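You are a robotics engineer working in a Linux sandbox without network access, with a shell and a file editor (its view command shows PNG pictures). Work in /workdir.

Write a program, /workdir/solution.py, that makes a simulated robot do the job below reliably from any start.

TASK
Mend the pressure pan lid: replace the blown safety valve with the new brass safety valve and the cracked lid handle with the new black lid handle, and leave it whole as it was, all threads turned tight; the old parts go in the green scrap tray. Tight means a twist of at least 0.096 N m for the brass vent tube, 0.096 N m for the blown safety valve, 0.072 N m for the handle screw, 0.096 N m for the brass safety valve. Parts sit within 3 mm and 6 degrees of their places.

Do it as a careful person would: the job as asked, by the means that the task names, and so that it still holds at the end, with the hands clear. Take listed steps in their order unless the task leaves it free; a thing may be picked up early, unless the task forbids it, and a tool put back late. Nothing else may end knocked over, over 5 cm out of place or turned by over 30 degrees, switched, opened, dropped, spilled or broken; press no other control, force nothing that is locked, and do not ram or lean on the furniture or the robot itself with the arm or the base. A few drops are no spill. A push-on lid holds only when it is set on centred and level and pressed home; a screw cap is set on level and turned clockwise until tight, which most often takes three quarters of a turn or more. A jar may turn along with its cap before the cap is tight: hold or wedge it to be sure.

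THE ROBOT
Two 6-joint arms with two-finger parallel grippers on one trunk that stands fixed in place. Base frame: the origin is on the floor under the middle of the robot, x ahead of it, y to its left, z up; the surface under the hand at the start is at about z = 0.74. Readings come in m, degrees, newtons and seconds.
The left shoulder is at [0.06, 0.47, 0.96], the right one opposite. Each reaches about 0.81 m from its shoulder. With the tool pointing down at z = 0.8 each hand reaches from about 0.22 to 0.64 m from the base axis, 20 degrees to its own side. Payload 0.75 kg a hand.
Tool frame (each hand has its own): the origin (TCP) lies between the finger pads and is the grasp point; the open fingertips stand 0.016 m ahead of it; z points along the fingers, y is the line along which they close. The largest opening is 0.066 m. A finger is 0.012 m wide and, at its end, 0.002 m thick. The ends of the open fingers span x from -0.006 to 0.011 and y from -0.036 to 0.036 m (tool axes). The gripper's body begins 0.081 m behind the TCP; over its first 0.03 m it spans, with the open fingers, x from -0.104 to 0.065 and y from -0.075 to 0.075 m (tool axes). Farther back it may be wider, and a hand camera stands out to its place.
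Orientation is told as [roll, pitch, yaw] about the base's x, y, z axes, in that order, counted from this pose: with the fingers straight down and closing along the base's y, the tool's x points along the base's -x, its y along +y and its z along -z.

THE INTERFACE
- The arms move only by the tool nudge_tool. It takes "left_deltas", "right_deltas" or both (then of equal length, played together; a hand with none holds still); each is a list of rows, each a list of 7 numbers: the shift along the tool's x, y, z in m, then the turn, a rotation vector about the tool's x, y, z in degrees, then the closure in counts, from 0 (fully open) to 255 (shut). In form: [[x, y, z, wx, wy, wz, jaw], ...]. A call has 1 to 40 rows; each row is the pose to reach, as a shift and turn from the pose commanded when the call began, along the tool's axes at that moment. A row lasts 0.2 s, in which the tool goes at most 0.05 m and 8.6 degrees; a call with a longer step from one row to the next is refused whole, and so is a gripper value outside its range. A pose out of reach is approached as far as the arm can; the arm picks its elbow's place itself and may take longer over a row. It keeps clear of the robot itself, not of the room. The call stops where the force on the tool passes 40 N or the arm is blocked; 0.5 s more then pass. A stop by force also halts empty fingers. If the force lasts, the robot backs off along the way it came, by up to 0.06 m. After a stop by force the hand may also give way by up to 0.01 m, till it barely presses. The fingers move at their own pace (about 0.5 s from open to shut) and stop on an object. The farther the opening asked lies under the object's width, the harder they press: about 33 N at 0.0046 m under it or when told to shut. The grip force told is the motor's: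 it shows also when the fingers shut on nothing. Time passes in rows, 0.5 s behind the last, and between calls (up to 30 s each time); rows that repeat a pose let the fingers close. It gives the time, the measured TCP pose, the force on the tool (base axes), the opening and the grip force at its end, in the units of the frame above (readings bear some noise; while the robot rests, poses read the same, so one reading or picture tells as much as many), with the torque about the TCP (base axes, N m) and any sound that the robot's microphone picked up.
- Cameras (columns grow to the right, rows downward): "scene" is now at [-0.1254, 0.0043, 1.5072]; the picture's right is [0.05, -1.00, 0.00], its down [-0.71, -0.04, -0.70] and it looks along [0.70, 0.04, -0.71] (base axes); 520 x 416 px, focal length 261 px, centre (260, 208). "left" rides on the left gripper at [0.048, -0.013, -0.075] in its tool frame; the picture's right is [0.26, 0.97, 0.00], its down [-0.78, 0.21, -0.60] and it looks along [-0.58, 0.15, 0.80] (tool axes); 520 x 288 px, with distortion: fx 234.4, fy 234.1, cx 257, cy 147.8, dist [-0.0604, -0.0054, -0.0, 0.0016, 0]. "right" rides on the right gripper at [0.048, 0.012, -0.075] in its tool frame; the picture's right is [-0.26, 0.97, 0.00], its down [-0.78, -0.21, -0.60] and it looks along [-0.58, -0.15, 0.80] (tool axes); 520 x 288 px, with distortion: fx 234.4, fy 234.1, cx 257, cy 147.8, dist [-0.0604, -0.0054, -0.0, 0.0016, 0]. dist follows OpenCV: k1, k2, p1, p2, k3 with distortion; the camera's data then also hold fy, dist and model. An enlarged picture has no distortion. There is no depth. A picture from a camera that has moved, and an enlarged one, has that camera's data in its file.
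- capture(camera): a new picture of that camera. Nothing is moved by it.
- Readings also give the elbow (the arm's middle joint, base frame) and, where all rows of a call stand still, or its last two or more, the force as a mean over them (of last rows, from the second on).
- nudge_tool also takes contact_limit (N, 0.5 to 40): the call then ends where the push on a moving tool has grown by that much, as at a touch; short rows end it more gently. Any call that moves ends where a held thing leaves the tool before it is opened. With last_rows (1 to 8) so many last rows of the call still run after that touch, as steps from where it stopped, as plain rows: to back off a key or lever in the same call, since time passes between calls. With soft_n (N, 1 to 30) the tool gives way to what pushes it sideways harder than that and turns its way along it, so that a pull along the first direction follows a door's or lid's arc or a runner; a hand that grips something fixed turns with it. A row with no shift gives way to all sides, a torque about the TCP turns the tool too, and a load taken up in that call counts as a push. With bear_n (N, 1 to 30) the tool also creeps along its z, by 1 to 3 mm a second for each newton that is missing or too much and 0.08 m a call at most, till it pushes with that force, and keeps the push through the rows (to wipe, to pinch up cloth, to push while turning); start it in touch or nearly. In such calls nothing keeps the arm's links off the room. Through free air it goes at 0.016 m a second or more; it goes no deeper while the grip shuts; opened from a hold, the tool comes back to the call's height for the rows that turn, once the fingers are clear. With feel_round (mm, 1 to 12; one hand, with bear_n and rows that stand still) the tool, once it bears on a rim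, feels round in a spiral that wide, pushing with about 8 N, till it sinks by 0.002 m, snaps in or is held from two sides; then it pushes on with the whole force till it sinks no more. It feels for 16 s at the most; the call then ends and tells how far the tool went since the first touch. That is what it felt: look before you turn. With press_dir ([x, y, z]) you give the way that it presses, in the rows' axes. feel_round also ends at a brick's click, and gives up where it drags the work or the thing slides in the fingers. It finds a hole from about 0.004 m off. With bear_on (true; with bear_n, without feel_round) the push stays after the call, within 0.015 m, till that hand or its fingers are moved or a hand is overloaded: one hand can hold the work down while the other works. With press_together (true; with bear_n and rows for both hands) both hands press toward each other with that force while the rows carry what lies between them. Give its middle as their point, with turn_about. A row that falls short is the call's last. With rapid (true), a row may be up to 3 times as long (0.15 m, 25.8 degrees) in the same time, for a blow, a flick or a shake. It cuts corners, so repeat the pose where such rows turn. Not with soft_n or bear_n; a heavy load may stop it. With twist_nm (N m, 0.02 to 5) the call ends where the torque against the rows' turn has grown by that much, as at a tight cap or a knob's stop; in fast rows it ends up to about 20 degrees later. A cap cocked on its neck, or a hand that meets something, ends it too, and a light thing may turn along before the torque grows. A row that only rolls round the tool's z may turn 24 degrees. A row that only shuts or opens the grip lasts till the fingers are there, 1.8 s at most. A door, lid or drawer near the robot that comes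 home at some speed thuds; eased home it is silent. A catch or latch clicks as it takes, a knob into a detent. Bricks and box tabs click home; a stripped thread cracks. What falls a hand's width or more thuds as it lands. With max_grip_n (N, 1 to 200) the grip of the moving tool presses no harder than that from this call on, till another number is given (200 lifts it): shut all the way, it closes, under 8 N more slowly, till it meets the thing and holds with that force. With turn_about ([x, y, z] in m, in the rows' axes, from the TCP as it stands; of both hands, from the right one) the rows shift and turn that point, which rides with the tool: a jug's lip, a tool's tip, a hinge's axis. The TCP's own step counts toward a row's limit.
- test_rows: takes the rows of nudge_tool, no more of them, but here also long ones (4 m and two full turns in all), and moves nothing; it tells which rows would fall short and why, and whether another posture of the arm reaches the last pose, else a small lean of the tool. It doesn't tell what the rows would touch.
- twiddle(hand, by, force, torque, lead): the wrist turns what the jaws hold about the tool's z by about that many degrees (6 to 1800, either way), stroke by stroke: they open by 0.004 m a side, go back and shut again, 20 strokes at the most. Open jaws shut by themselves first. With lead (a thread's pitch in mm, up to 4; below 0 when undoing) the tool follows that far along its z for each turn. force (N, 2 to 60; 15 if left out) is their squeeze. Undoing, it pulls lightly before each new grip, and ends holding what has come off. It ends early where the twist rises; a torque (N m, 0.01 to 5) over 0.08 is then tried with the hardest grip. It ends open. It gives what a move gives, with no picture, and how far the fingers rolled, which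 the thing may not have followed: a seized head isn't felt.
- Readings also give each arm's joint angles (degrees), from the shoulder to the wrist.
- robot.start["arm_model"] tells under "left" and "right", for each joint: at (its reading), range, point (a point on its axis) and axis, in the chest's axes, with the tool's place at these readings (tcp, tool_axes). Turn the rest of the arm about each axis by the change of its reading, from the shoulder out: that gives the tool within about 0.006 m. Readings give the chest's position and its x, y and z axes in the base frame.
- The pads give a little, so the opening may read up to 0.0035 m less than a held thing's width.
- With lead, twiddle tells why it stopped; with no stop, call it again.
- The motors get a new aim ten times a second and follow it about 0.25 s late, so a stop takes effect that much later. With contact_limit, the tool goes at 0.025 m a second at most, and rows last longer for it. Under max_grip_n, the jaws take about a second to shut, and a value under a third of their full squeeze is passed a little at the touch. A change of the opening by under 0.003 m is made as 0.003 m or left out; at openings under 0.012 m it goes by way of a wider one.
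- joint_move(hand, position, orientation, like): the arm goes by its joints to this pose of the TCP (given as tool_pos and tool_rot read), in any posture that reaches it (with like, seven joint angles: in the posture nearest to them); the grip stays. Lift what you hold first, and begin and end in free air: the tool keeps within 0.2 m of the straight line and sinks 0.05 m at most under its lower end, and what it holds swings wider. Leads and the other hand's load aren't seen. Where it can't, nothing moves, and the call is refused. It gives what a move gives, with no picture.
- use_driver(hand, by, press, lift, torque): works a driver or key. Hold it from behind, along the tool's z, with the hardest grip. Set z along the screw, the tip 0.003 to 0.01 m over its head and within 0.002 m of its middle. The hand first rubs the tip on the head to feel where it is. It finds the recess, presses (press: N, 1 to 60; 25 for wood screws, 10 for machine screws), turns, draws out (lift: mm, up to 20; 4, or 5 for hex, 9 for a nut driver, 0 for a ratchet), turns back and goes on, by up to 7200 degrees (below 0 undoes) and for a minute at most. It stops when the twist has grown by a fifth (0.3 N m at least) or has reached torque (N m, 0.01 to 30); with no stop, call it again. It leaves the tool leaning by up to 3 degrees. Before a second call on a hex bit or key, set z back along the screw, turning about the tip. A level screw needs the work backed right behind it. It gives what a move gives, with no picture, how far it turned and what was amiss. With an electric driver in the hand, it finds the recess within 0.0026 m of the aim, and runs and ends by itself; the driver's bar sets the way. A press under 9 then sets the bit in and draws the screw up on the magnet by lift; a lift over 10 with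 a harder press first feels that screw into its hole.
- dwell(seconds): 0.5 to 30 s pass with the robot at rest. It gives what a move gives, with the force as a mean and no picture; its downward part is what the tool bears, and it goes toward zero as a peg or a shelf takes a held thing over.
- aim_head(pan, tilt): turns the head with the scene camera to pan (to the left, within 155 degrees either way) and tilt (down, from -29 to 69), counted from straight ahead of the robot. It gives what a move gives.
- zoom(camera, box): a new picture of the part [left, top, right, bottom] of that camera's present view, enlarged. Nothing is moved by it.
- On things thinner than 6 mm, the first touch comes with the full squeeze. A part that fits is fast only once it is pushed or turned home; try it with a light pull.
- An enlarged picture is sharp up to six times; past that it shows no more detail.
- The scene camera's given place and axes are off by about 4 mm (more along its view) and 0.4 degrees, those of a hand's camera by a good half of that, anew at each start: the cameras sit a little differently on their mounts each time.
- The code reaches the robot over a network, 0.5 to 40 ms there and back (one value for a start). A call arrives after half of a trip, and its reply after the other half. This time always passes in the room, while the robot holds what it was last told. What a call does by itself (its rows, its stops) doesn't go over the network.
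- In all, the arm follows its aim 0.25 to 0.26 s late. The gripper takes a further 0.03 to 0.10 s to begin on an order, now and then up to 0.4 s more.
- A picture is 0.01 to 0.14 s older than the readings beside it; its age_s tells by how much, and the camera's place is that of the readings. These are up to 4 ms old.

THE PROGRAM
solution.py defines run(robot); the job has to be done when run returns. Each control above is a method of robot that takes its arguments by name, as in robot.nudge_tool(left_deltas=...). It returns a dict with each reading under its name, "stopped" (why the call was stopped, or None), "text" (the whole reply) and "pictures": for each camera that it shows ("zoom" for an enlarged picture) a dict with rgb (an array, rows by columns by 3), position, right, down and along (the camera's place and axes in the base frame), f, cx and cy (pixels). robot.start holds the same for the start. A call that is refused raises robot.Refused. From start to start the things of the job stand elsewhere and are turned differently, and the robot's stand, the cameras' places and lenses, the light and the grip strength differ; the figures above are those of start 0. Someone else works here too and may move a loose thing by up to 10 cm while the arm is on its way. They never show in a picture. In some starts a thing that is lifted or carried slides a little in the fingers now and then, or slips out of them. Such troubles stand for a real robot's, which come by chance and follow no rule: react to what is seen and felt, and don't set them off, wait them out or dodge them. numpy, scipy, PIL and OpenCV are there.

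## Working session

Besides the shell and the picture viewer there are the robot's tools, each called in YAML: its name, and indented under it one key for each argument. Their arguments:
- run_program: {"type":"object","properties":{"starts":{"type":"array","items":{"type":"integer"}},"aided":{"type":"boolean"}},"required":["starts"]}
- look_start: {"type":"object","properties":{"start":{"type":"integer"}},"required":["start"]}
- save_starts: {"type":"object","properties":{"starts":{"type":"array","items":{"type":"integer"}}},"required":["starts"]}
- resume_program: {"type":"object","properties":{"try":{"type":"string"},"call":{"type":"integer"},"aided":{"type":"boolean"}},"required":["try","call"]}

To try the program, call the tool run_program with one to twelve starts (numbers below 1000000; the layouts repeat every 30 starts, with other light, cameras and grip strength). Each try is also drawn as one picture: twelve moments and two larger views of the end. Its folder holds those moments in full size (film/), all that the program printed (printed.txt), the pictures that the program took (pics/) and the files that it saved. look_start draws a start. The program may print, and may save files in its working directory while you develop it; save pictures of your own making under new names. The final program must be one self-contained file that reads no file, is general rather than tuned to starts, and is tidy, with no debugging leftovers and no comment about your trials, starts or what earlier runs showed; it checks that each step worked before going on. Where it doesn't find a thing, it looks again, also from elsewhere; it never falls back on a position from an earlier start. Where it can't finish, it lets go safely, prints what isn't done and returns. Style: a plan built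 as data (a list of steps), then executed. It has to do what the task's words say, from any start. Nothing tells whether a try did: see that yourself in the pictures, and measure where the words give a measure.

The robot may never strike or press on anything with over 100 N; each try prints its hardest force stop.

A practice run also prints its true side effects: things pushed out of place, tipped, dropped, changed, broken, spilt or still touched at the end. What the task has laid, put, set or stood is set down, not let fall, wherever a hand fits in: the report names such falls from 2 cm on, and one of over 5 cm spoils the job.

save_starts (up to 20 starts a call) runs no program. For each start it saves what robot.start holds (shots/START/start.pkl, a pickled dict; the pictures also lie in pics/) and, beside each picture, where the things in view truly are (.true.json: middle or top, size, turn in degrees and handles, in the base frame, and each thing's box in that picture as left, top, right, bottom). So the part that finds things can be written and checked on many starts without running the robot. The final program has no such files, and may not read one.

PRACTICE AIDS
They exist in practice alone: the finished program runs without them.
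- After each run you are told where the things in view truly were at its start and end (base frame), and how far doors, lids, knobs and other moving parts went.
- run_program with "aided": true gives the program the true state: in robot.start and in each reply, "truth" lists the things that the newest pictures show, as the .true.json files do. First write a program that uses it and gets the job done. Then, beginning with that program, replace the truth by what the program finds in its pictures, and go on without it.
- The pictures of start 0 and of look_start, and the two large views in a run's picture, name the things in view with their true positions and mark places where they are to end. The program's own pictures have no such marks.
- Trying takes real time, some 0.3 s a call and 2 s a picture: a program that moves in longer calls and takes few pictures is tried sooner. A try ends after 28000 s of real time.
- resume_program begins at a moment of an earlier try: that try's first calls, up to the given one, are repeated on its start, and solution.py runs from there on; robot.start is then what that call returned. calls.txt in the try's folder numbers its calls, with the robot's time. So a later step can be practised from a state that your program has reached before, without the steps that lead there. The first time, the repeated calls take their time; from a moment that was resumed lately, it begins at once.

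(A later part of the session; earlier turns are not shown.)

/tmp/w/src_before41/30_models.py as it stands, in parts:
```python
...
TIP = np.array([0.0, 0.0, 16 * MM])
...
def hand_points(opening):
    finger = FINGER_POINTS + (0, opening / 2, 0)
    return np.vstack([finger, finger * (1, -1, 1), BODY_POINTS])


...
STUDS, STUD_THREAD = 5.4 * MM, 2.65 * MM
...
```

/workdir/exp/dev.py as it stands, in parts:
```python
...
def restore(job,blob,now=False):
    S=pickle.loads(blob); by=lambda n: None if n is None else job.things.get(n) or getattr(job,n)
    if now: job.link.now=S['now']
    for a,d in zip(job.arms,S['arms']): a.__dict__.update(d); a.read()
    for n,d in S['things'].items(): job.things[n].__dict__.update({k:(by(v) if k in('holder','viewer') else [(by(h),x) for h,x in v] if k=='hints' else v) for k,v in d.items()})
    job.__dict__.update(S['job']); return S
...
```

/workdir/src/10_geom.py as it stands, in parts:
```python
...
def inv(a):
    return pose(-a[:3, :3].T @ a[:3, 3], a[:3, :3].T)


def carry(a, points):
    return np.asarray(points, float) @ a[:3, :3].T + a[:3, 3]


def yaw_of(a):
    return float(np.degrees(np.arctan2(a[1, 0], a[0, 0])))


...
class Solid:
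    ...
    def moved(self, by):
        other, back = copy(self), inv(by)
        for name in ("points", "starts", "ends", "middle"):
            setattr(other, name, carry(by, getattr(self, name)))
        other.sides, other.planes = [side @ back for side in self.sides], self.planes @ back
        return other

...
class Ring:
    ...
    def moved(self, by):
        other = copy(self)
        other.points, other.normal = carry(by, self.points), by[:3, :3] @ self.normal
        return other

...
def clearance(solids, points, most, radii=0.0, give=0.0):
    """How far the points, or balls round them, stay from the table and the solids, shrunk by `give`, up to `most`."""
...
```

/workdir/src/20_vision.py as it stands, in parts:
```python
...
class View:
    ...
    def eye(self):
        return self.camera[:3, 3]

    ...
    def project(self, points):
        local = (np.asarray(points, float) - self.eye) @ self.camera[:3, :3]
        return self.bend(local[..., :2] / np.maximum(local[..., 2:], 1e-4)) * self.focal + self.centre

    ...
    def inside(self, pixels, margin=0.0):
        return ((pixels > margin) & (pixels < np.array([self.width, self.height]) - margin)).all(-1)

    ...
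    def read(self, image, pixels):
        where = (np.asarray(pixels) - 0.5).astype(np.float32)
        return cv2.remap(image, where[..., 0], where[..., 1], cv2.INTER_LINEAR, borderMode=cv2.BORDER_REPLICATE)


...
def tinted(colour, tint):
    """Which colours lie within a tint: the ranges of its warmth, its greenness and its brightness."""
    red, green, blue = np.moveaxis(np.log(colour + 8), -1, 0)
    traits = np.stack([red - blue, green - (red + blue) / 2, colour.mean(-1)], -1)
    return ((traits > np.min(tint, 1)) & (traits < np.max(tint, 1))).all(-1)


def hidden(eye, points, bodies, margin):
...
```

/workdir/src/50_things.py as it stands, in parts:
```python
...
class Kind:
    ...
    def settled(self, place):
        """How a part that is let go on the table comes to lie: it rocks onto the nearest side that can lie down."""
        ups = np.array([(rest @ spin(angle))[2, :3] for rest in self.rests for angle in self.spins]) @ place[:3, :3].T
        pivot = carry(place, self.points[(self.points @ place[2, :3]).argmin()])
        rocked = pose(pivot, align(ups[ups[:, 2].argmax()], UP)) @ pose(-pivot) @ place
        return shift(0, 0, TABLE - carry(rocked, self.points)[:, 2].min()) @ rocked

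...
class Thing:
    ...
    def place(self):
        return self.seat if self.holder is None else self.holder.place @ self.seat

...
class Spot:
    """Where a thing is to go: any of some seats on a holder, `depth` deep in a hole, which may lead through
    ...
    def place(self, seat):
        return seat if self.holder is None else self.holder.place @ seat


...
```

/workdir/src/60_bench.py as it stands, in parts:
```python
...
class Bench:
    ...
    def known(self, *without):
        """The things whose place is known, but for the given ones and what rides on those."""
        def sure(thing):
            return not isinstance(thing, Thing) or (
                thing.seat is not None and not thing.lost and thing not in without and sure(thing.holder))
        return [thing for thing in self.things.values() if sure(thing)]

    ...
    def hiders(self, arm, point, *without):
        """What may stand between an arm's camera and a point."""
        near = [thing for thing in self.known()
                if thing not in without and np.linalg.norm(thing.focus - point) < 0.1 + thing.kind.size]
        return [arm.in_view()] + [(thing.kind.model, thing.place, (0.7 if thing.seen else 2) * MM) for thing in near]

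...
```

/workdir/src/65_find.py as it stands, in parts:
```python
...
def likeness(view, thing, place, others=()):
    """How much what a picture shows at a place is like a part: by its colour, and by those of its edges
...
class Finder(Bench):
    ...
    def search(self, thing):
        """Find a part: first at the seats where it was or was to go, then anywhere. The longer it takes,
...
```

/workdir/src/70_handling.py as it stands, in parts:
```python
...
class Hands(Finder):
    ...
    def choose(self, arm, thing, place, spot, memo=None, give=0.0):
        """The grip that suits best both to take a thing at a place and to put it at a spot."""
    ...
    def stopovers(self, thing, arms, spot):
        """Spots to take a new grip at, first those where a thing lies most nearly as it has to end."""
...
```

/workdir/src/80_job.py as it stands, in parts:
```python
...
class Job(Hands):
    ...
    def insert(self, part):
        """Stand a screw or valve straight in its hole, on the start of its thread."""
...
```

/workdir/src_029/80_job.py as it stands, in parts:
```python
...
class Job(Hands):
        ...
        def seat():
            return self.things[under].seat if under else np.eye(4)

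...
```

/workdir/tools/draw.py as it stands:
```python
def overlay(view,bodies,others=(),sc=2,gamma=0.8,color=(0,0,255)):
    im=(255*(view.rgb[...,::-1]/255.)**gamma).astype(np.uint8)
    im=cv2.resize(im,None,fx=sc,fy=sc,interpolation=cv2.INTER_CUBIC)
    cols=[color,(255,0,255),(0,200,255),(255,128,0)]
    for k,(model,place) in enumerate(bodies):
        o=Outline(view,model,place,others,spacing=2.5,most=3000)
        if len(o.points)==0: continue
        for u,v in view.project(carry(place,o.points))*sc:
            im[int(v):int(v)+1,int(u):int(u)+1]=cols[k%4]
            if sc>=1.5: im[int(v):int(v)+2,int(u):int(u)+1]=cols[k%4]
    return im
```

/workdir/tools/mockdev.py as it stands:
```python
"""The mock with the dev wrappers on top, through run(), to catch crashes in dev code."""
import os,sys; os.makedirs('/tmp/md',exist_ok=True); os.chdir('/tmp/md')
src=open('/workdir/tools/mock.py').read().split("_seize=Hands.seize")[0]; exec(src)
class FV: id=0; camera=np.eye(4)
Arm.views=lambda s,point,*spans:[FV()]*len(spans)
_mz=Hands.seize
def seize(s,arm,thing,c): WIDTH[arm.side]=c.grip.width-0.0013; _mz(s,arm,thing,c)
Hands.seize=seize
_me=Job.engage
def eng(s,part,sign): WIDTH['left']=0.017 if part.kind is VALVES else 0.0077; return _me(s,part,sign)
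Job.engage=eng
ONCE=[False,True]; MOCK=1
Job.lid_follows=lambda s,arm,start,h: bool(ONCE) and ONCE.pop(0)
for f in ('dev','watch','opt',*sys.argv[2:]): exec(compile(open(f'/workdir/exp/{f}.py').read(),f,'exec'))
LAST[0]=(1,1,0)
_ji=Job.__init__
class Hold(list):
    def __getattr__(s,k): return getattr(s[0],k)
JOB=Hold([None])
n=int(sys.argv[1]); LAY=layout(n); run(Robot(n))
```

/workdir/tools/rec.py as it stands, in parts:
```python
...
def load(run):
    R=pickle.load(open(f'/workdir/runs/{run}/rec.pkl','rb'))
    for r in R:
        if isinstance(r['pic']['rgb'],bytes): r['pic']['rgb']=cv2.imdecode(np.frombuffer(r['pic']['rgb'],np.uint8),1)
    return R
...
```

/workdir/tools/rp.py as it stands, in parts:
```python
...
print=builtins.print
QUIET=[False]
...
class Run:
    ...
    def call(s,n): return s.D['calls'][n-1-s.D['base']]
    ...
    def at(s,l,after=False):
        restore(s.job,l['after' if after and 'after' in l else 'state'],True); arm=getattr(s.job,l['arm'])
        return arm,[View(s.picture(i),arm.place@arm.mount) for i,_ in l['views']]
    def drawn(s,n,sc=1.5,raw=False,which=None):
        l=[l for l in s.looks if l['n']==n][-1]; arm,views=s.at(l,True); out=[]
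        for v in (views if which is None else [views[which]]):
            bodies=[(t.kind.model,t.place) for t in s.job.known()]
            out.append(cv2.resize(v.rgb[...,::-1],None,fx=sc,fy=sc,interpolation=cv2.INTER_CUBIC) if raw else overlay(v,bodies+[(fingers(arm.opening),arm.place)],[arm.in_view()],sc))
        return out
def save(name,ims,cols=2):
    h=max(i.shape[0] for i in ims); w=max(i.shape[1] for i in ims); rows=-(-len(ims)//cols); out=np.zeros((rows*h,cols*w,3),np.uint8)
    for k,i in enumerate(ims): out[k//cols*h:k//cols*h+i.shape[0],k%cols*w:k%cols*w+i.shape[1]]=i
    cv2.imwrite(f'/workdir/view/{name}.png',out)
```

```bash
cd /workdir && for s in 92 101 104; do echo == $s; n=$(grep -n "SEARCH new handle" runs/041_start$s/log.txt | head -1 | cut -d: -f1); tail -n +$n runs/041_start$s/log.txt | grep ">>>\|FOUND\|identify\|refit . new handle\|SEARCH\|TAKE\|PUT" | cut -c1-190 | head -16; done
```

```text
== 92
#969 SEARCH new handle [([451.0, 168.0, 783.0], 90)]
#988  identify new handle [465.2 171.3 776.1] 0.97 [453.4 173.5 780.3] t90 TRUE [([451.0, 168.0, 783.0], 90)]
#988 FOUND new handle lid [453.4 173.5 780.3] t90
#991   refit l new handle 0.88 n465 w0 moved [ 1.3  0.7  0.7 -0.   0.3 -0. ] on lid [-128.8 -115.6   39.1] y46 t90 TRUE 451 168 783 y-81 t90
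#991 >>> Setback in 'put the new handle on': no hand finds a way to take the new handle there
#991 SEARCH new handle [([451.0, 168.0, 783.0], 90)]
#1007  identify new handle [455.9 171.3 783.2] 0.84 [452.4 172.6 781.3] t90 TRUE [([451.0, 168.0, 783.0], 90)]
#1007 FOUND new handle lid [452.4 172.6 781.3] t90
#1010   refit l new handle 0.90 n462 w0 moved [-0.   0.6  0.3 -0.2 -0.1 -0.1] on lid [-129.1 -115.5   39. ] y46 t90 TRUE 451 168 783 y-81 t90
#1010 >>> Setback in 'put the new handle on': no hand finds a way to take the new handle there
#1010 SEARCH new handle [([451.0, 168.0, 783.0], 90)]
#1026  identify new handle [455.8 171.4 783.2] 0.74 [452.5 172.4 781.6] t90 TRUE [([451.0, 168.0, 783.0], 90)]
#1026 FOUND new handle lid [452.5 172.4 781.6] t90
#1029   refit l new handle 0.90 n456 w0 moved [-0.1  0.2  0.2  0.4 -0.3 -0. ] on lid [-129.3 -115.4   38.7] y46 t90 TRUE 451 168 783 y-81 t90
#1029 >>> Setback in 'put the new handle on': no hand finds a way to take the new handle there
#1029 SEARCH new handle [([451.0, 168.0, 783.0], 90)]
== 101
#1174 SEARCH new handle [([564.0, 25.0, 755.0], 90)]
#1177   refit l new handle 0.24 n634 w0 moved [-0. -0. -0.  0.  0.  0.] on lid [0. 0. 0.] y0 t0 TRUE 564 25 755 y-118 t90
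#1193  identify new handle [567.9  30.3 757.2] 0.91 [565.7  36.4 755.9] t91 TRUE [([564.0, 25.0, 755.0], 90)]
#1193 FOUND new handle None [565.7  36.4 755.9] t91
#1196   refit l new handle 0.91 n623 w0 moved [ 0.7 -1.7  0.9  0.1 -0.1 -0.1] on None [656.6 150.5 754.8] y-116 t91 TRUE 564 25 755 y-118 t90
#1196 >>> Setback in 'put the new handle on': no hand finds a way to take the new handle there
#1196 >>> halted; real 5951
== 104
#1107 SEARCH new handle [([487.0, 241.0, 765.0], 2)]
#1123  identify new handle [449.3 227.8 813.2] 0.77 [478.2 252.4 806.9] t161 TRUE [([487.0, 241.0, 765.0], 2)]
#1123 FOUND new handle lid [478.2 252.4 806.9] t161
#1126   refit l new handle 0.69 n362 w1 moved [-1.7  0.1 -3.7 -0.2  7.5  2.3] on lid [-129.   -78.6   78.4] y42 t158 TRUE 487 241 765 y-58 t2
#1126 >>> Setback in 'put the new handle on': no hand finds a way to take the new handle there
#1126 SEARCH new handle [([487.0, 241.0, 765.0], 2)]
#1142  identify new handle [446.2 226.  813.2] 0.63 [471.6 261.6 811. ] t156 TRUE [([487.0, 241.0, 765.0], 2)]
#1147  identify new handle [ 412.3 -122.2  803.7] 0.00 TRUE [([487.0, 241.0, 765.0], 2)]
#1155  identify new handle [469.2 282.3 784. ] 0.86 [491.  240.3 788.5] t159 TRUE [([487.0, 241.0, 765.0], 2)]
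#1155 FOUND new handle lid [491.  240.3 788.5] t159
#1159   refit l new handle 0.79 n513 w0 moved [-0.7  0.   0.1  5.4 -1.1 -1.8] on lid [-112.8  -66.8   93.4] y45 t158 TRUE 487 241 765 y-58 t2
#1159 >>> Setback in 'put the new handle on': no hand finds a way to take the new handle there
#1162 SEARCH new handle [([487.0, 241.0, 765.0], 2)]
#1173 >>> halted; real 5704
```

```bash
cd /workdir && cat > /tmp/w/c6.py <<'E'
import sys; sys.path.insert(0,'/workdir/tools')
from rp import *
R=Run('041_start98')
ims=R.drawn(428,1.0)+R.drawn(449,1.0)+R.drawn(449,1.0,raw=True)
save('pv',ims,2)
l=[l for l in R.looks if l['n']==449][-1]; arm,views=R.at(l,True); J=R.job; t=J.things['outer screw']
oth=J.hiders(arm,t.focus,t)
print([round(likeness(v,t,t.place,oth),2) for v in views],[round(likeness(v,t,t.place,oth[:1]),2) for v in views])
for v in views:
    body=carry(t.place,t.kind.body); shown=v.inside(v.project(body),1)&~hidden(v.eye,body,[o[:2] for o in oth],0.0)
    print(shown.mean(), tinted(v.read(v.smooth,v.project(body[None,shown])),t.tint).mean())
for n in (428,449): print(n,[(x['name'],x.get('centre'),x.get('yaw')) for x in R.call(n)['reply']['truth'] if 'guard' in x['name'] or 'cracked' in x['name']])
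g=J.things['guard']; print(g.seat[:3,3]*1e3,yaw_of(g.seat))
l=[l for l in R.looks if l['n']==428][-1]; arm,views=R.at(l,True)
for m in (430,431,435,437,438):
    J.link.now=R.call(m)['reply']; arm.read(); loc=inv(J.lid.place)@arm.place
    pts=carry(arm.place,hand_points(arm.opening))
    print(m,'tip',(carry(loc,TIP)*1e3).round(1),'z',loc[:3,2].round(2),'y',loc[:3,1].round(2),{o.name:round(clearance([p.moved(o.place) for p in o.kind.model if p.blocks],pts,0.02)*1e3,1) for o in J.known() if o.holder is J.lid})
E
python3 /tmp/w/c6.py; grep -n "FAIR\b.*=\|PLAIN.*=" src/20_vision.py | head -3
```

```text
[np.float64(0.4), np.float64(0.28)] [np.float64(0.68), np.float64(0.7)]
0.43902439024390244 1.0
0.43902439024390244 1.0
428 [('steel hand guard', [0.446, 0.129, 0.801], -60.0), ('cracked lid handle', [0.465, 0.091, 0.769], -65.0)]
449 [('steel hand guard', [0.444, 0.127, 0.801], -42.0), ('cracked lid handle', [0.465, 0.091, 0.769], -64.0)]
[1.5 5.8 0. ] -2.6465783839688255
430 tip [112.    0.7  67.1] z [ 0.1  0.  -1. ] y [-0.2  1.  -0. ] {'cracked handle': np.float64(16.0), 'guard': np.float64(4.2), 'outer screw': np.float64(10.3), 'blown valve': 20.0}
431 tip [113.7   1.   62.3] z [ 0.1  0.  -1. ] y [-0.2  1.  -0. ] {'cracked handle': np.float64(11.2), 'guard': np.float64(1.9), 'outer screw': np.float64(7.5), 'blown valve': 20.0}
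435 tip [114.8   1.3  63.4] z [ 0.1  0.  -1. ] y [-0.2  1.  -0. ] {'cracked handle': np.float64(12.3), 'guard': np.float64(1.5), 'outer screw': np.float64(7.3), 'blown valve': 20.0}
437 tip [115.3   1.6  61.8] z [ 0.1  0.  -1. ] y [-0.2  1.  -0. ] {'cracked handle': np.float64(10.7), 'guard': np.float64(0.3), 'outer screw': np.float64(7.1), 'blown valve': 20.0}
438 tip [114.9   0.7  61.8] z [ 0.1  0.  -1. ] y [-0.2  1.  -0. ] {'cracked handle': np.float64(10.7), 'guard': np.float64(1.8), 'outer screw': np.float64(0.3), 'blown valve': 20.0}
5:GOOD, PLAIN, FAIR = 0.55, 0.5, 0.35
```

View /workdir/view/pv.png

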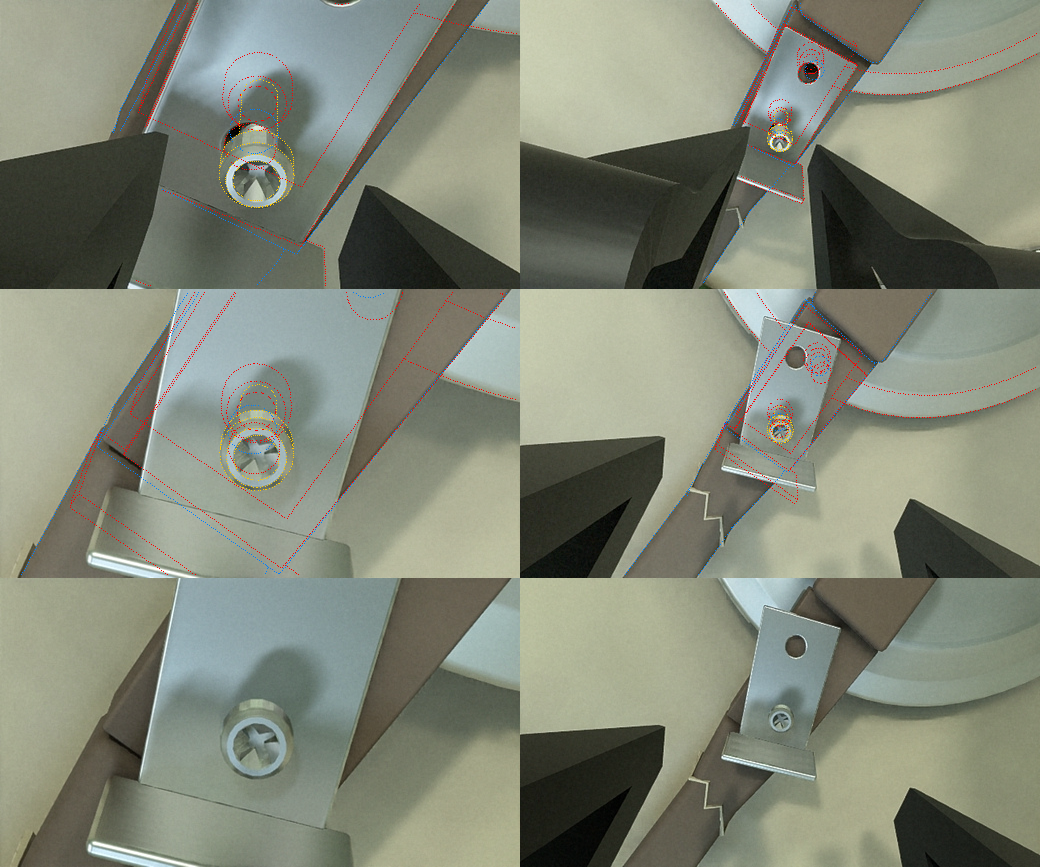

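```bash
cd /workdir && cat > /tmp/w/d1.py <<'E'
import re,glob,collections,numpy as np
H=collections.defaultdict(list)
for f in sorted(glob.glob('runs/039_*/log.txt')+glob.glob('runs/04[01]_*/log.txt')):
    L=open(f).read().split('\n'); what=None
    for i,l in enumerate(L):
        m=re.search(r' TAKE \w+ (.*?) cost',l)
        if m: what=m.group(1); pl=None
        m=re.search(r'plumb off (\S+)',l)
        if m: pl=float(m.group(1))
        m=re.search(r'sink \d left (\S+)',l)
        if m and what and 'grip' in L[i+1] and ' 0.0 ' in L[i+1]:
            bad=any('>>>' in x and 'injected' not in x for x in L[i+1:i+8])
            H[what].append((float(m.group(1)),pl,bad,f[5:-8]+l.split()[0])); what=None
for k,v in H.items():
    a=np.array([x[0] for x in v]); print(k,len(v),np.percentile(a,[5,50,90,100]).round(1),'plumb',np.percentile([x[1] for x in v if x[1] is not None],[5,50,90,100]).round(1),[(x[0],x[1],x[2],x[3]) for x in v if x[0]>2.2 or x[2]])
E
python3 /tmp/w/d1.py; cat /tmp/w/n3.py; for s in 92 101 104; do python3 - <<E
import pickle; print(list(pickle.load(open('runs/041_start$s/calls.pkl','rb'))['states'])[-6:])
E
done
```

```text
lid 43 [-2.4  0.   1.2  4.6] plumb [-1.7  0.5  3.4  4.7] [(4.6, 3.6, False, '041_start96#78')]
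inner screw 68 [-1.3  0.   0.9  1.8] plumb [-1.5  0.4  2.2  3.6] [(-0.7, -0.6, True, '039_start100#322'), (0.2, -0.1, True, '039_start107#319'), (-1.3, 0.1, True, '039_start66#341'), (0.4, 0.3, True, '039_start74#349'), (-0.9, 0.1, True, '039_start93#348'), (0.1, 1.3, True, '039_start94#288')]
outer screw 56 [-1.   0.1  1.4  5.2] plumb [-1.5  0.3  2.5  3.7] [(-0.3, 1.0, True, '039_start90#388'), (-0.2, -2.1, True, '039_start97#399'), (5.2, 3.7, True, '041_start98#437')]
guard 102 [-1.4  0.   1.6  3.7] plumb [-1.7  0.8  3.   4.7] [(-0.7, 0.4, True, '039_start65#994'), (0.4, 1.9, True, '039_start94#925'), (2.8, 2.4, False, '039_start94#1018'), (-0.6, 3.0, True, '040_start67#481'), (-0.4, -1.4, True, '040_start73#490'), (3.7, 4.7, False, '041_start101#721'), (3.3, -1.3, False, '041_start103#612'), (2.5, 3.1, False, '041_start103#1461'), (-0.7, -1.4, True, '041_start104#514'), (2.3, 2.3, False, '041_start99#559'), (2.3, 4.6, False, '041_start99#1120')]
cracked handle 38 [-1.3  0.6  2.3  3.3] plumb [-2.1  0.2  2.2  4.9] [(2.4, 1.8, False, '039_start107#593'), (2.4, 0.3, False, '039_start66#604'), (0.1, -0.6, True, '040_start62#604'), (3.3, 2.0, False, '040_start69#538'), (2.5, -0.4, False, '041_start101#826'), (1.8, -1.0, True, '041_start105#725')]
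blown valve 47 [-1.8  0.3  1.8  3.2] plumb [-1.4  0.6  2.8  3.3] [(0.8, -0.4, True, '039_start65#591'), (-0.1, 0.7, True, '039_start76#570'), (0.1, -0.1, True, '039_start79#643'), (3.2, 3.3, False, '041_start105#874'), (2.6, 1.8, False, '041_start92#770')]
new valve 43 [-1.6  0.   0.8  1.5] plumb [-2.  -0.3  1.   2.7] []
new handle 34 [-1.3 -0.2  0.7  1.5] plumb [-1.4 -0.2  1.   1.6] []
import sys; sys.path.insert(0,'/workdir/tools')
from rp import *
R=Run(sys.argv[1]); key=sys.argv[2]; job=R.job; restore(job,R.D['states'][key],True)
t=job.things[sys.argv[3]]; arm=job.left; QUIET[0]=True
spot=Spot(job.lid,[shift(0,0,t.kind.thread.length)@t.post.seat@spin(h) for h in range(0,360,30)],3*MM) if t.post else Spot(job.lid,[np.eye(4)])
for k in range(5):
    t0=time.time(); leg=job.next_leg(t,arm,spot); c=leg.choice
    T=t.place@c.grip.tool; U=leg.spot.place(c.seat)@c.grip.tool
    print('leg',leg.arm.side,ref(leg.spot.holder),'total %.1f this %.1f'%(leg.cost,c.cost),'leans',lean(T),lean(U),'width',c.grip.width,'at',(leg.spot.place(c.seat)[:3,3]*1e3).round(),'tilt',round(angle_between(leg.spot.place(c.seat)[:3,2],UP)),'cpu %.1f'%(time.time()-t0))
    if leg.spot is spot: break
    p=leg.spot.place(c.seat); t.put(leg.spot.holder,p if leg.spot.holder else t.kind.settled(p))
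[14, 't966', 't991', 't1010', 't1029', 'end']
[12, 13, 14, 't1171', 't1196', 'end']
[13, 14, 't1101', 't1126', 't1159', 'end']
```

```bash
cd /workdir && for a in "92 t991" "101 t1196" "104 t1159"; do set -- $a; echo "== $a"; python3 /tmp/w/n6.py 041_start$1 $2 'new handle' | sed -e 's/np.float64//g' -e 's/000000000[0-9]*//' | awk 'NR<=4 || /new handle/ || /^left|^right/ || /^  /' | awk '/^left|^right/{c=0} {if(c++<6 || !/^  /)print}' | cut -c1-200; done; cat > /tmp/w/c7.py <<'E'
import sys; sys.path.insert(0,'/workdir/tools')
from rp import *
ims=[]
for nm,n in (('92',991),('101',1196),('104',1159)):
    R=Run('041_start'+nm); ims+=R.drawn(n,1.0)
save('pv',ims,2)
E
python3 /tmp/w/c7.py
```

```text
== 92 t991
[0, 1, 2, 3, 4, 5, 6, 7, 't500', 't569', 8, 't618', 9, 10, 11, 12, 13, 14, 't966', 't991', 't1010', 't1029', 'end']
lid None [414.8 137.4 740.5] -128.4 t0
repair tray None [453.4 413.8 739.3] -2.8 t0
scrap tray None [ 443.5 -231.1  740. ] 8.2 t0
new handle lid [-128.8 -115.6   39.1] 46.5 t90
left 240
  (-5, 0.0, 'lid', (1.2)) 0.016 [115.    5.5  44. ] strain 0.0 crowd [(0.0), (0.0), (0.0), (0.0)]
  (-5, 0.0, 'lid', (1.2)) 0.016 [109.    5.5  44. ] strain 0.3 crowd [(0.3), (0.3), (0.3), (0.3)]
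  (-5, 0.1, 'lid', (1.2)) 0.016 [115.7   5.1  44. ] strain 0.1 crowd [(0.1), (0.1), (0.1), (0.1)]
  (-5, 0.1, 'lid', (0.3)) 0.016 [114.3   5.8  44. ] strain 0.0 crowd [(0.0), (0.0), (0.0), (0.0)]
  (-5, 0.1, 'lid', (1.2)) 0.016 [108.3   5.1  44. ] strain 0.3 crowd [(0.3), (0.3), (0.3), (0.3)]
== 101 t1196
[0, 1, 2, 3, 4, 5, 6, 7, 't549', 't656', 't729', 8, 't833', 9, 10, 11, 12, 13, 14, 't1171', 't1196', 'end']
lid None [465.2 190.  741.7] -111.8 t0
repair tray None [536.3 465.7 739.2] 2.7 t0
scrap tray None [ 550.5 -181.9  740.5] 0.0 t0
new handle None [656.6 150.5 754.8] -116.7 t91
left 240
  (-5, 0.0, 'lid', (1.2)) 0.016 [109.   -5.5  44. ] strain inf crowd [(inf), (inf), (inf), (inf)]
  (-5, 0.0, 'lid', (1.2)) 0.016 [115.   -5.5  44. ] strain inf crowd [(inf), (inf), (inf), (inf)]
  (-5, 0.1, 'lid', (1.2)) 0.016 [108.3  -5.1  44. ] strain inf crowd [(inf), (inf), (inf), (inf)]
  (-5, 0.1, 'lid', (0.3)) 0.016 [114.3  -5.8  44. ] strain inf crowd [(inf), (inf), (inf), (inf)]
  (-5, 0.2, 'lid', (1.2)) 0.016 [109.7  -5.8  44. ] strain inf crowd [(inf), (inf), (inf), (inf)]
== 104 t1159
[0, 1, 2, 3, 4, 5, 6, 7, 't466', 't518', 8, 't625', 9, 10, 11, 't908', 12, 13, 14, 't1101', 't1126', 't1159', 'end']
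lid None [446.  228.6 741. ] -101.8 t0
repair tray None [448.4 515.2 739.2] -6.7 t0
scrap tray None [ 436.  -152.2  739.8] 7.3 t0
new handle lid [-112.8  -66.8   93.4] 45.1 t158
left 240
  (-5, 3.6, 'lid', (1.1)) 0.0153 [240.5   4.9  11.9] strain inf crowd [(inf), (inf), (inf), (inf)]
  (-5, 3.6, 'lid', (1.1)) 0.0153 [240.5  -0.7  14.2] strain inf crowd [(inf), (inf), (inf), (inf)]
  (-5, 3.7, 'lid', (1.1)) 0.0153 [240.5   4.3  12.5] strain 7.2 crowd [(7.2), (7.2), (7.2), (7.2)]
  (-5, 3.7, 'lid', (1.1)) 0.0153 [240.5  -1.5  14.1] strain 7.9 crowd [(7.9), (7.9), (7.9), (7.9)]
  (-5, 3.8, 'lid', (1.1)) 0.0153 [240.5   5.3  11.3] strain inf crowd [(inf), (inf), (inf), (inf)]
```

View /workdir/view/pv.png

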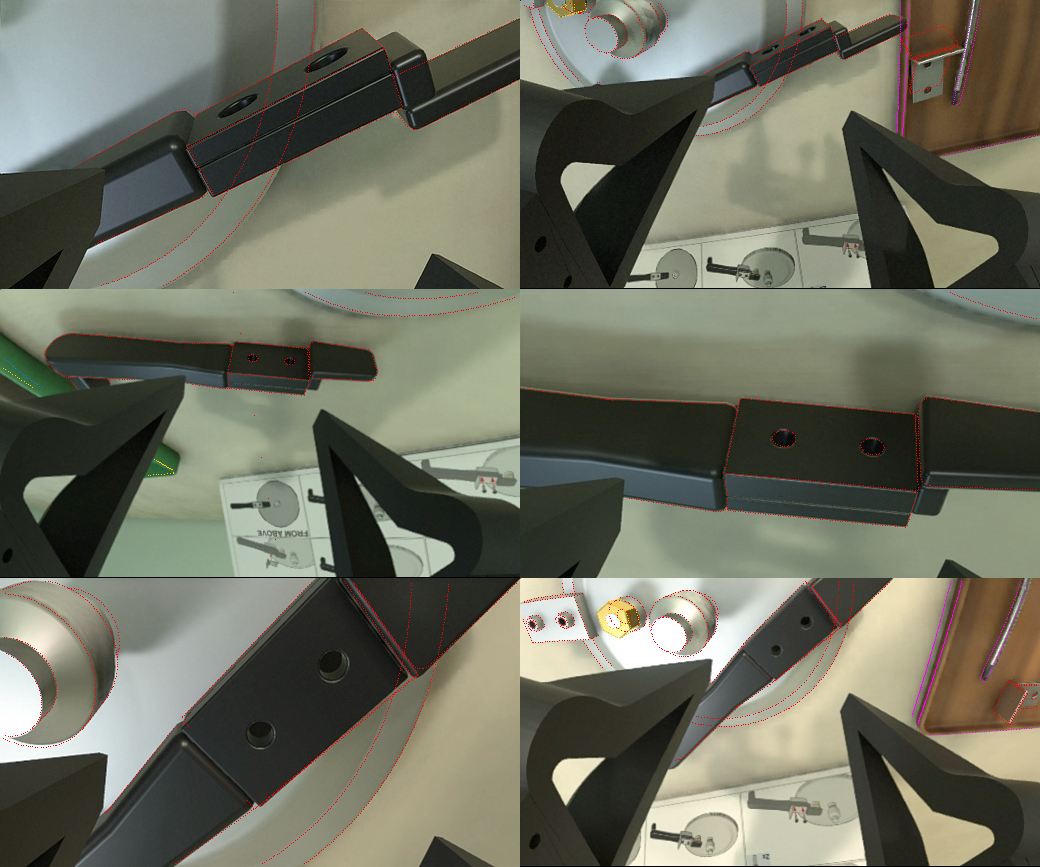

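```bash
cd /workdir && cat > /tmp/w/n7.py <<'E'
import sys; sys.path.insert(0,'/workdir/tools')
from rp import *
R=Run(sys.argv[1]); job=R.job; restore(job,R.D['states'][sys.argv[2]],True); QUIET[0]=True
t=job.things['new handle']; t.lost=False; spot=Spot(job.lid,[np.eye(4)],STUDS); arm=job.left
stops=job.stopovers(t,set(job.arms),spot); memo={}; t0=time.time()
import collections
by=collections.defaultdict(list)
for s in stops:
    p=t.kind.settled(s.seats[0])
    by[tuple(s.seats[0][2,:3].round(2))].append((min(job.choose(a,t,t.place,s,memo).cost for a in job.arms),job.choose(arm,t,p,spot,memo).cost,s))
for k,v in by.items(): print(k,len(v),'first',sorted(round(x[0],1) for x in v)[:5],'onward',sorted(round(x[1],1) for x in v)[:5])
print(time.time()-t0)
side=[x for k,v in by.items() if abs(k[1])>0.9 and np.sign(k[1])==np.sign(t.place[2,1]) for x in v if x[0]<30]
ups=[x for k,v in by.items() if k[2]>0.9 for x in v if x[1]<30]
print(len(side),len(ups))
res=sorted((round(job.choose(arm,t,t.kind.settled(a[2].seats[0]),b[2],memo).cost,1),round(a[0],1),round(b[1],1)) for a in side[:24] for b in ups[::2])
print(res[:10],time.time()-t0)
E
python3 /tmp/w/n7.py 041_start92 t991 | sed 's/np.float64//g'; python3 /tmp/w/n7.py 041_start101 t1196 | sed 's/np.float64//g'
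```

```text
((0.22), (0.0), (0.98)) 18 first [inf, inf, inf, inf, inf] onward [(0.4), (0.4), (0.6), (0.6), (1.6)]
((0.21), (-0.24), (0.95)) 16 first [inf, inf, inf, inf, inf] onward [(0.4), (0.4), (0.5), (0.8), (2.7)]
((0.21), (0.24), (0.95)) 17 first [inf, inf, inf, inf, inf] onward [(0.4), (0.4), (1.0), (2.4), (3.7)]
((0.0), (-1.0), (-0.0)) 11 first [(0.4), (2.9), (3.5), (3.6), (4.6)] onward [inf, inf, inf, inf, inf]
((0.0), (1.0), (-0.0)) 17 first [inf, inf, inf, inf, inf] onward [inf, inf, inf, inf, inf]
((-0.04), (0.0), (-1.0)) 18 first [(14.0), (14.9), (15.8), (16.2), (16.2)] onward [inf, inf, inf, inf, inf]
32.443565368652344
10 28
[(inf, (0.4), (0.4)), (inf, (0.4), (0.4)), (inf, (0.4), (0.4)), (inf, (0.4), (0.5)), (inf, (0.4), (0.6)), (inf, (0.4), (0.8)), (inf, (0.4), (1.0)), (inf, (0.4), (2.7)), (inf, (0.4), (4.5)), (inf, (0.4), (5.6))] 32.90382170677185
((0.22), (0.0), (0.98)) 10 first [inf, inf, inf, inf, inf] onward [(1.4), (7.6), (15.2), inf, inf]
((0.21), (-0.24), (0.95)) 10 first [inf, inf, inf, inf, inf] onward [(1.4), (8.0), (11.2), inf, inf]
((0.21), (0.24), (0.95)) 10 first [inf, inf, inf, inf, inf] onward [(1.3), (7.2), (9.8), inf, inf]
((0.0), (-1.0), (-0.0)) 9 first [inf, inf, inf, inf, inf] onward [inf, inf, inf, inf, inf]
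((0.0), (1.0), (-0.0)) 11 first [inf, inf, inf, inf, inf] onward [inf, inf, inf, inf, inf]
((-0.04), (0.0), (-1.0)) 9 first [inf, inf, inf, inf, inf] onward [inf, inf, inf, inf, inf]
21.506823301315308
0 9
[] 21.506856203079224
```

```bash
cd /workdir && grep -h -B1 "is_at" runs/03[6-9]_*/log.txt runs/04*/log.txt | grep -v "^--" | paste - - | sed -e 's/moved \[[^]]*\]//' | grep "screw\|valve" | awk '{$1="";print}' | cut -c1-190; grep -n "class Outline" -A42 src/20_vision.py; grep -n "def hidden" -A16 src/*.py
```

```text
 refit l new valve 0.33 n330 w1 on repair tray [ 7.3 -84. 19.8] y-54 t133 TRUE 463 416 753 y-171 t90 #720 is_at new valve repair tray False
 refit l new valve 0.00 n340 w0 on None [563.2 614. 747. ] y34 t0 TRUE 493 618 749 y67 t50 #702 is_at new valve None False
 refit l new valve 0.31 n379 w0 on lid [46. 0. 40.4] y-120 t0 TRUE 420 205 777 y157 t83 #926 is_at new valve lid False
 refit l inner screw 0.65 n233 w0 on repair tray [-69.3 2.4 21.9] y0 t2 TRUE 437 646 755 y-115 t10 #454 is_at inner screw repair tray True
 refit l outer screw 0.63 n151 w1 on None [503.2 435.7 745.2] y151 t154 TRUE 447 496 743 y138 t82 #565 is_at outer screw None False
 refit l new valve 0.12 n305 w1 on None [520.8 536.7 747. ] y0 t0 TRUE 501 574 749 y-89 t180 #759 is_at new valve None False
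 refit l new valve 0.13 n326 w0 on None [402. 447.4 747.5] y1 t9 TRUE 462 500 749 y124 t180 #747 is_at new valve None False
 refit l new valve 0.36 n338 w1 on repair tray [-144.3 -82.6 12.1] y22 t1 TRUE 325 443 753 y-50 t90 #639 is_at new valve repair tray False
 refit l inner screw 0.38 n228 w0 on lid [86.6 -0.8 56.9] y-30 t3 TRUE 435 92 797 y-25 t55 #1311 is_at inner screw lid False
 refit l inner screw 0.58 n239 w0 on lid [86. -0.5 56.8] y-179 t0 TRUE 365 -111 743 y-176 t82 #1605 is_at inner screw lid True
 refit l inner screw 0.81 n31 w0 on repair tray [ 99.9 -62.1 2.8] y-81 t177 #879 is_at inner screw repair tray False
 refit l blown valve 0.00 n340 w0 on None [301.8 6.8 747.1] y-58 t1 TRUE 323 74 749 y109 t90 #791 is_at blown valve None False
 refit l blown valve 0.00 n345 w0 on None [317.8 75.1 749.4] y-73 t92 TRUE 344 20 749 y101 t90 #854 is_at blown valve None False
 refit l outer screw 0.87 n232 w0 on lid [109.6 0. 56.9] y101 t0 TRUE 451 121 790 y180 t0 #449 is_at outer screw lid False
73:class Outline:
74-    """Points on those edges of a placed model that a view shows, in the model's frame."""
75-
76-    def __init__(self, view, model, place, others=(), spacing=4.0, most=700):
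77-        eye = carry(inv(place), view.eye)
78-        starts, ends, weights = [], [], []
79-        for part in model:
80-            if part.weight > 0:
81-                a, b = part.edges(eye)
82-                starts.append(a), ends.append(b), weights.append(np.full(len(a), part.weight))
83-        starts, ends, weights = (np.concatenate(x) for x in (starts, ends, weights))
84-        a, b = view.project(carry(place, starts)), view.project(carry(place, ends))
85-        size = np.array([view.width, view.height])
86-        outside = (np.maximum(a, b) < 0).any(1) | (np.minimum(a, b) > size).any(1)
87-        lengths = np.where(outside, 0.0, np.minimum(np.linalg.norm(b - a, axis=1), 2000.0))
88-        total = np.cumsum(lengths)
89-        marks = np.arange(0.5, total[-1] if len(total) else 0.0, max(spacing, lengths.sum() / (2 * most)))
90-        edge = np.searchsorted(total, marks)
91-        along = (1 - (total[edge] - marks) / lengths[edge])[:, None]
92-        points = starts[edge] + along * (ends - starts)[edge]
93-        keep = view.inside(view.project(carry(place, points)), 3)
94-        keep &= ~hidden(view.eye, carry(place, points), [(model, place)], -0.12 * MM)
95-        for other, where, margin in others:
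96-            keep &= ~hidden(view.eye, carry(place, points), [(other, where)], margin)
97-        self.view = view
98-        self.points, self.weights = points[keep], weights[edge][keep]
99-        self.tangents = unit((ends - starts)[edge][keep])
100-
101-    def in_picture(self, place):
102-        pixels = self.view.project(carry(place, self.points))
103-        along = unit(self.view.project(carry(place, self.points + 1e-4 * self.tangents)) - pixels)
104-        return pixels, along, along[:, ::-1] * (1, -1)
105-
106-    def evidence(self, place):
107-        """For each point, how clearly an edge there stands out from the picture's grain."""
108-        pixels, along, across = self.in_picture(place)
109-        line = pixels[:, None] + across[:, None] * np.arange(-10, 11)[:, None]
110-        tone = tone_of(sum(self.view.read(self.view.smooth, line + 1.5 * k * along[:, None]) for k in range(-2, 3)) / 5)
111-        strength = np.sqrt(((tone[:, 2:] - tone[:, :-2]) ** 2).mean(2))
112-        return np.clip((strength[:, 8:11].max(1) - 0.012) / (2 * np.median(strength, axis=1) + 0.008) - 0.5, 0, 1)
113-
114-    def match(self, place, spread):
115-        """For each point the likeliest edge near it: where it is, its normal and how clear it is."""
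src/20_vision.py:144:def hidden(eye, points, bodies, margin):
src/20_vision.py-145-    out = np.zeros(len(points), bool)
src/20_vision.py-146-    for model, place in bodies:
src/20_vision.py-147-        back = inv(place)
src/20_vision.py-148-        local_eye, local = carry(back, eye), carry(back, points)
src/20_vision.py-149-        for part in model:
src/20_vision.py-150-            if part.blocks and len(points):
src/20_vision.py-151-                out |= part.hides(local_eye, local, margin)
src/20_vision.py-152-    return out
src/20_vision.py-153-
src/20_vision.py-154-
src/20_vision.py-155-Rider = namedtuple("Rider", "model seat expected doubt about")
src/20_vision.py-156-Fit = namedtuple("Fit", "place score count doubt seats", defaults=(0.0, 0, None, ()))
src/20_vision.py-157-
src/20_vision.py-158-
src/20_vision.py-159-def doubts(shift_by, turn_by, axes=np.eye(3)):
src/20_vision.py-160-    """The covariance of a place that is unsure along (m) and round (degrees) three axes."""
```

```bash
cd /workdir && grep -n "descend\|find_stud\|'plug'\|approach\|refit\|shelve\|recover" exp/dev.py tools/mockdev.py exp/loop.py exp/drop.py | cut -c1-220
```

```text
exp/dev.py:75:_refit=Bench.refit
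exp/dev.py:77:    LOOKS.append(dict(n=N(),f='refit',state=state(s),arm=arm.side,views=[(v.id,v.camera) for v in views],thing=thing.name,slacks=slacks))
exp/dev.py:78:    old=thing.place; ok=_refit(s,arm,views,thing,slacks); LOOKS[-1].update(after=state(s),score=LAST[0][0])
exp/dev.py:80:    P('  refit',arm.side[0],thing.name,'%.2f n%d w%d'%LAST[0],'moved',twist_of(inv(fr)@thing.place@inv(old)@fr,carry(inv(fr)@old,thing.kind.focus))*[1e3,1e3,1e3,1,1,1],'on',ref(thing.holder),thing.seat[:3,3
exp/dev.py:81:Bench.refit=_r
exp/dev.py:132:Job.recover=guarded(Job.recover)
```

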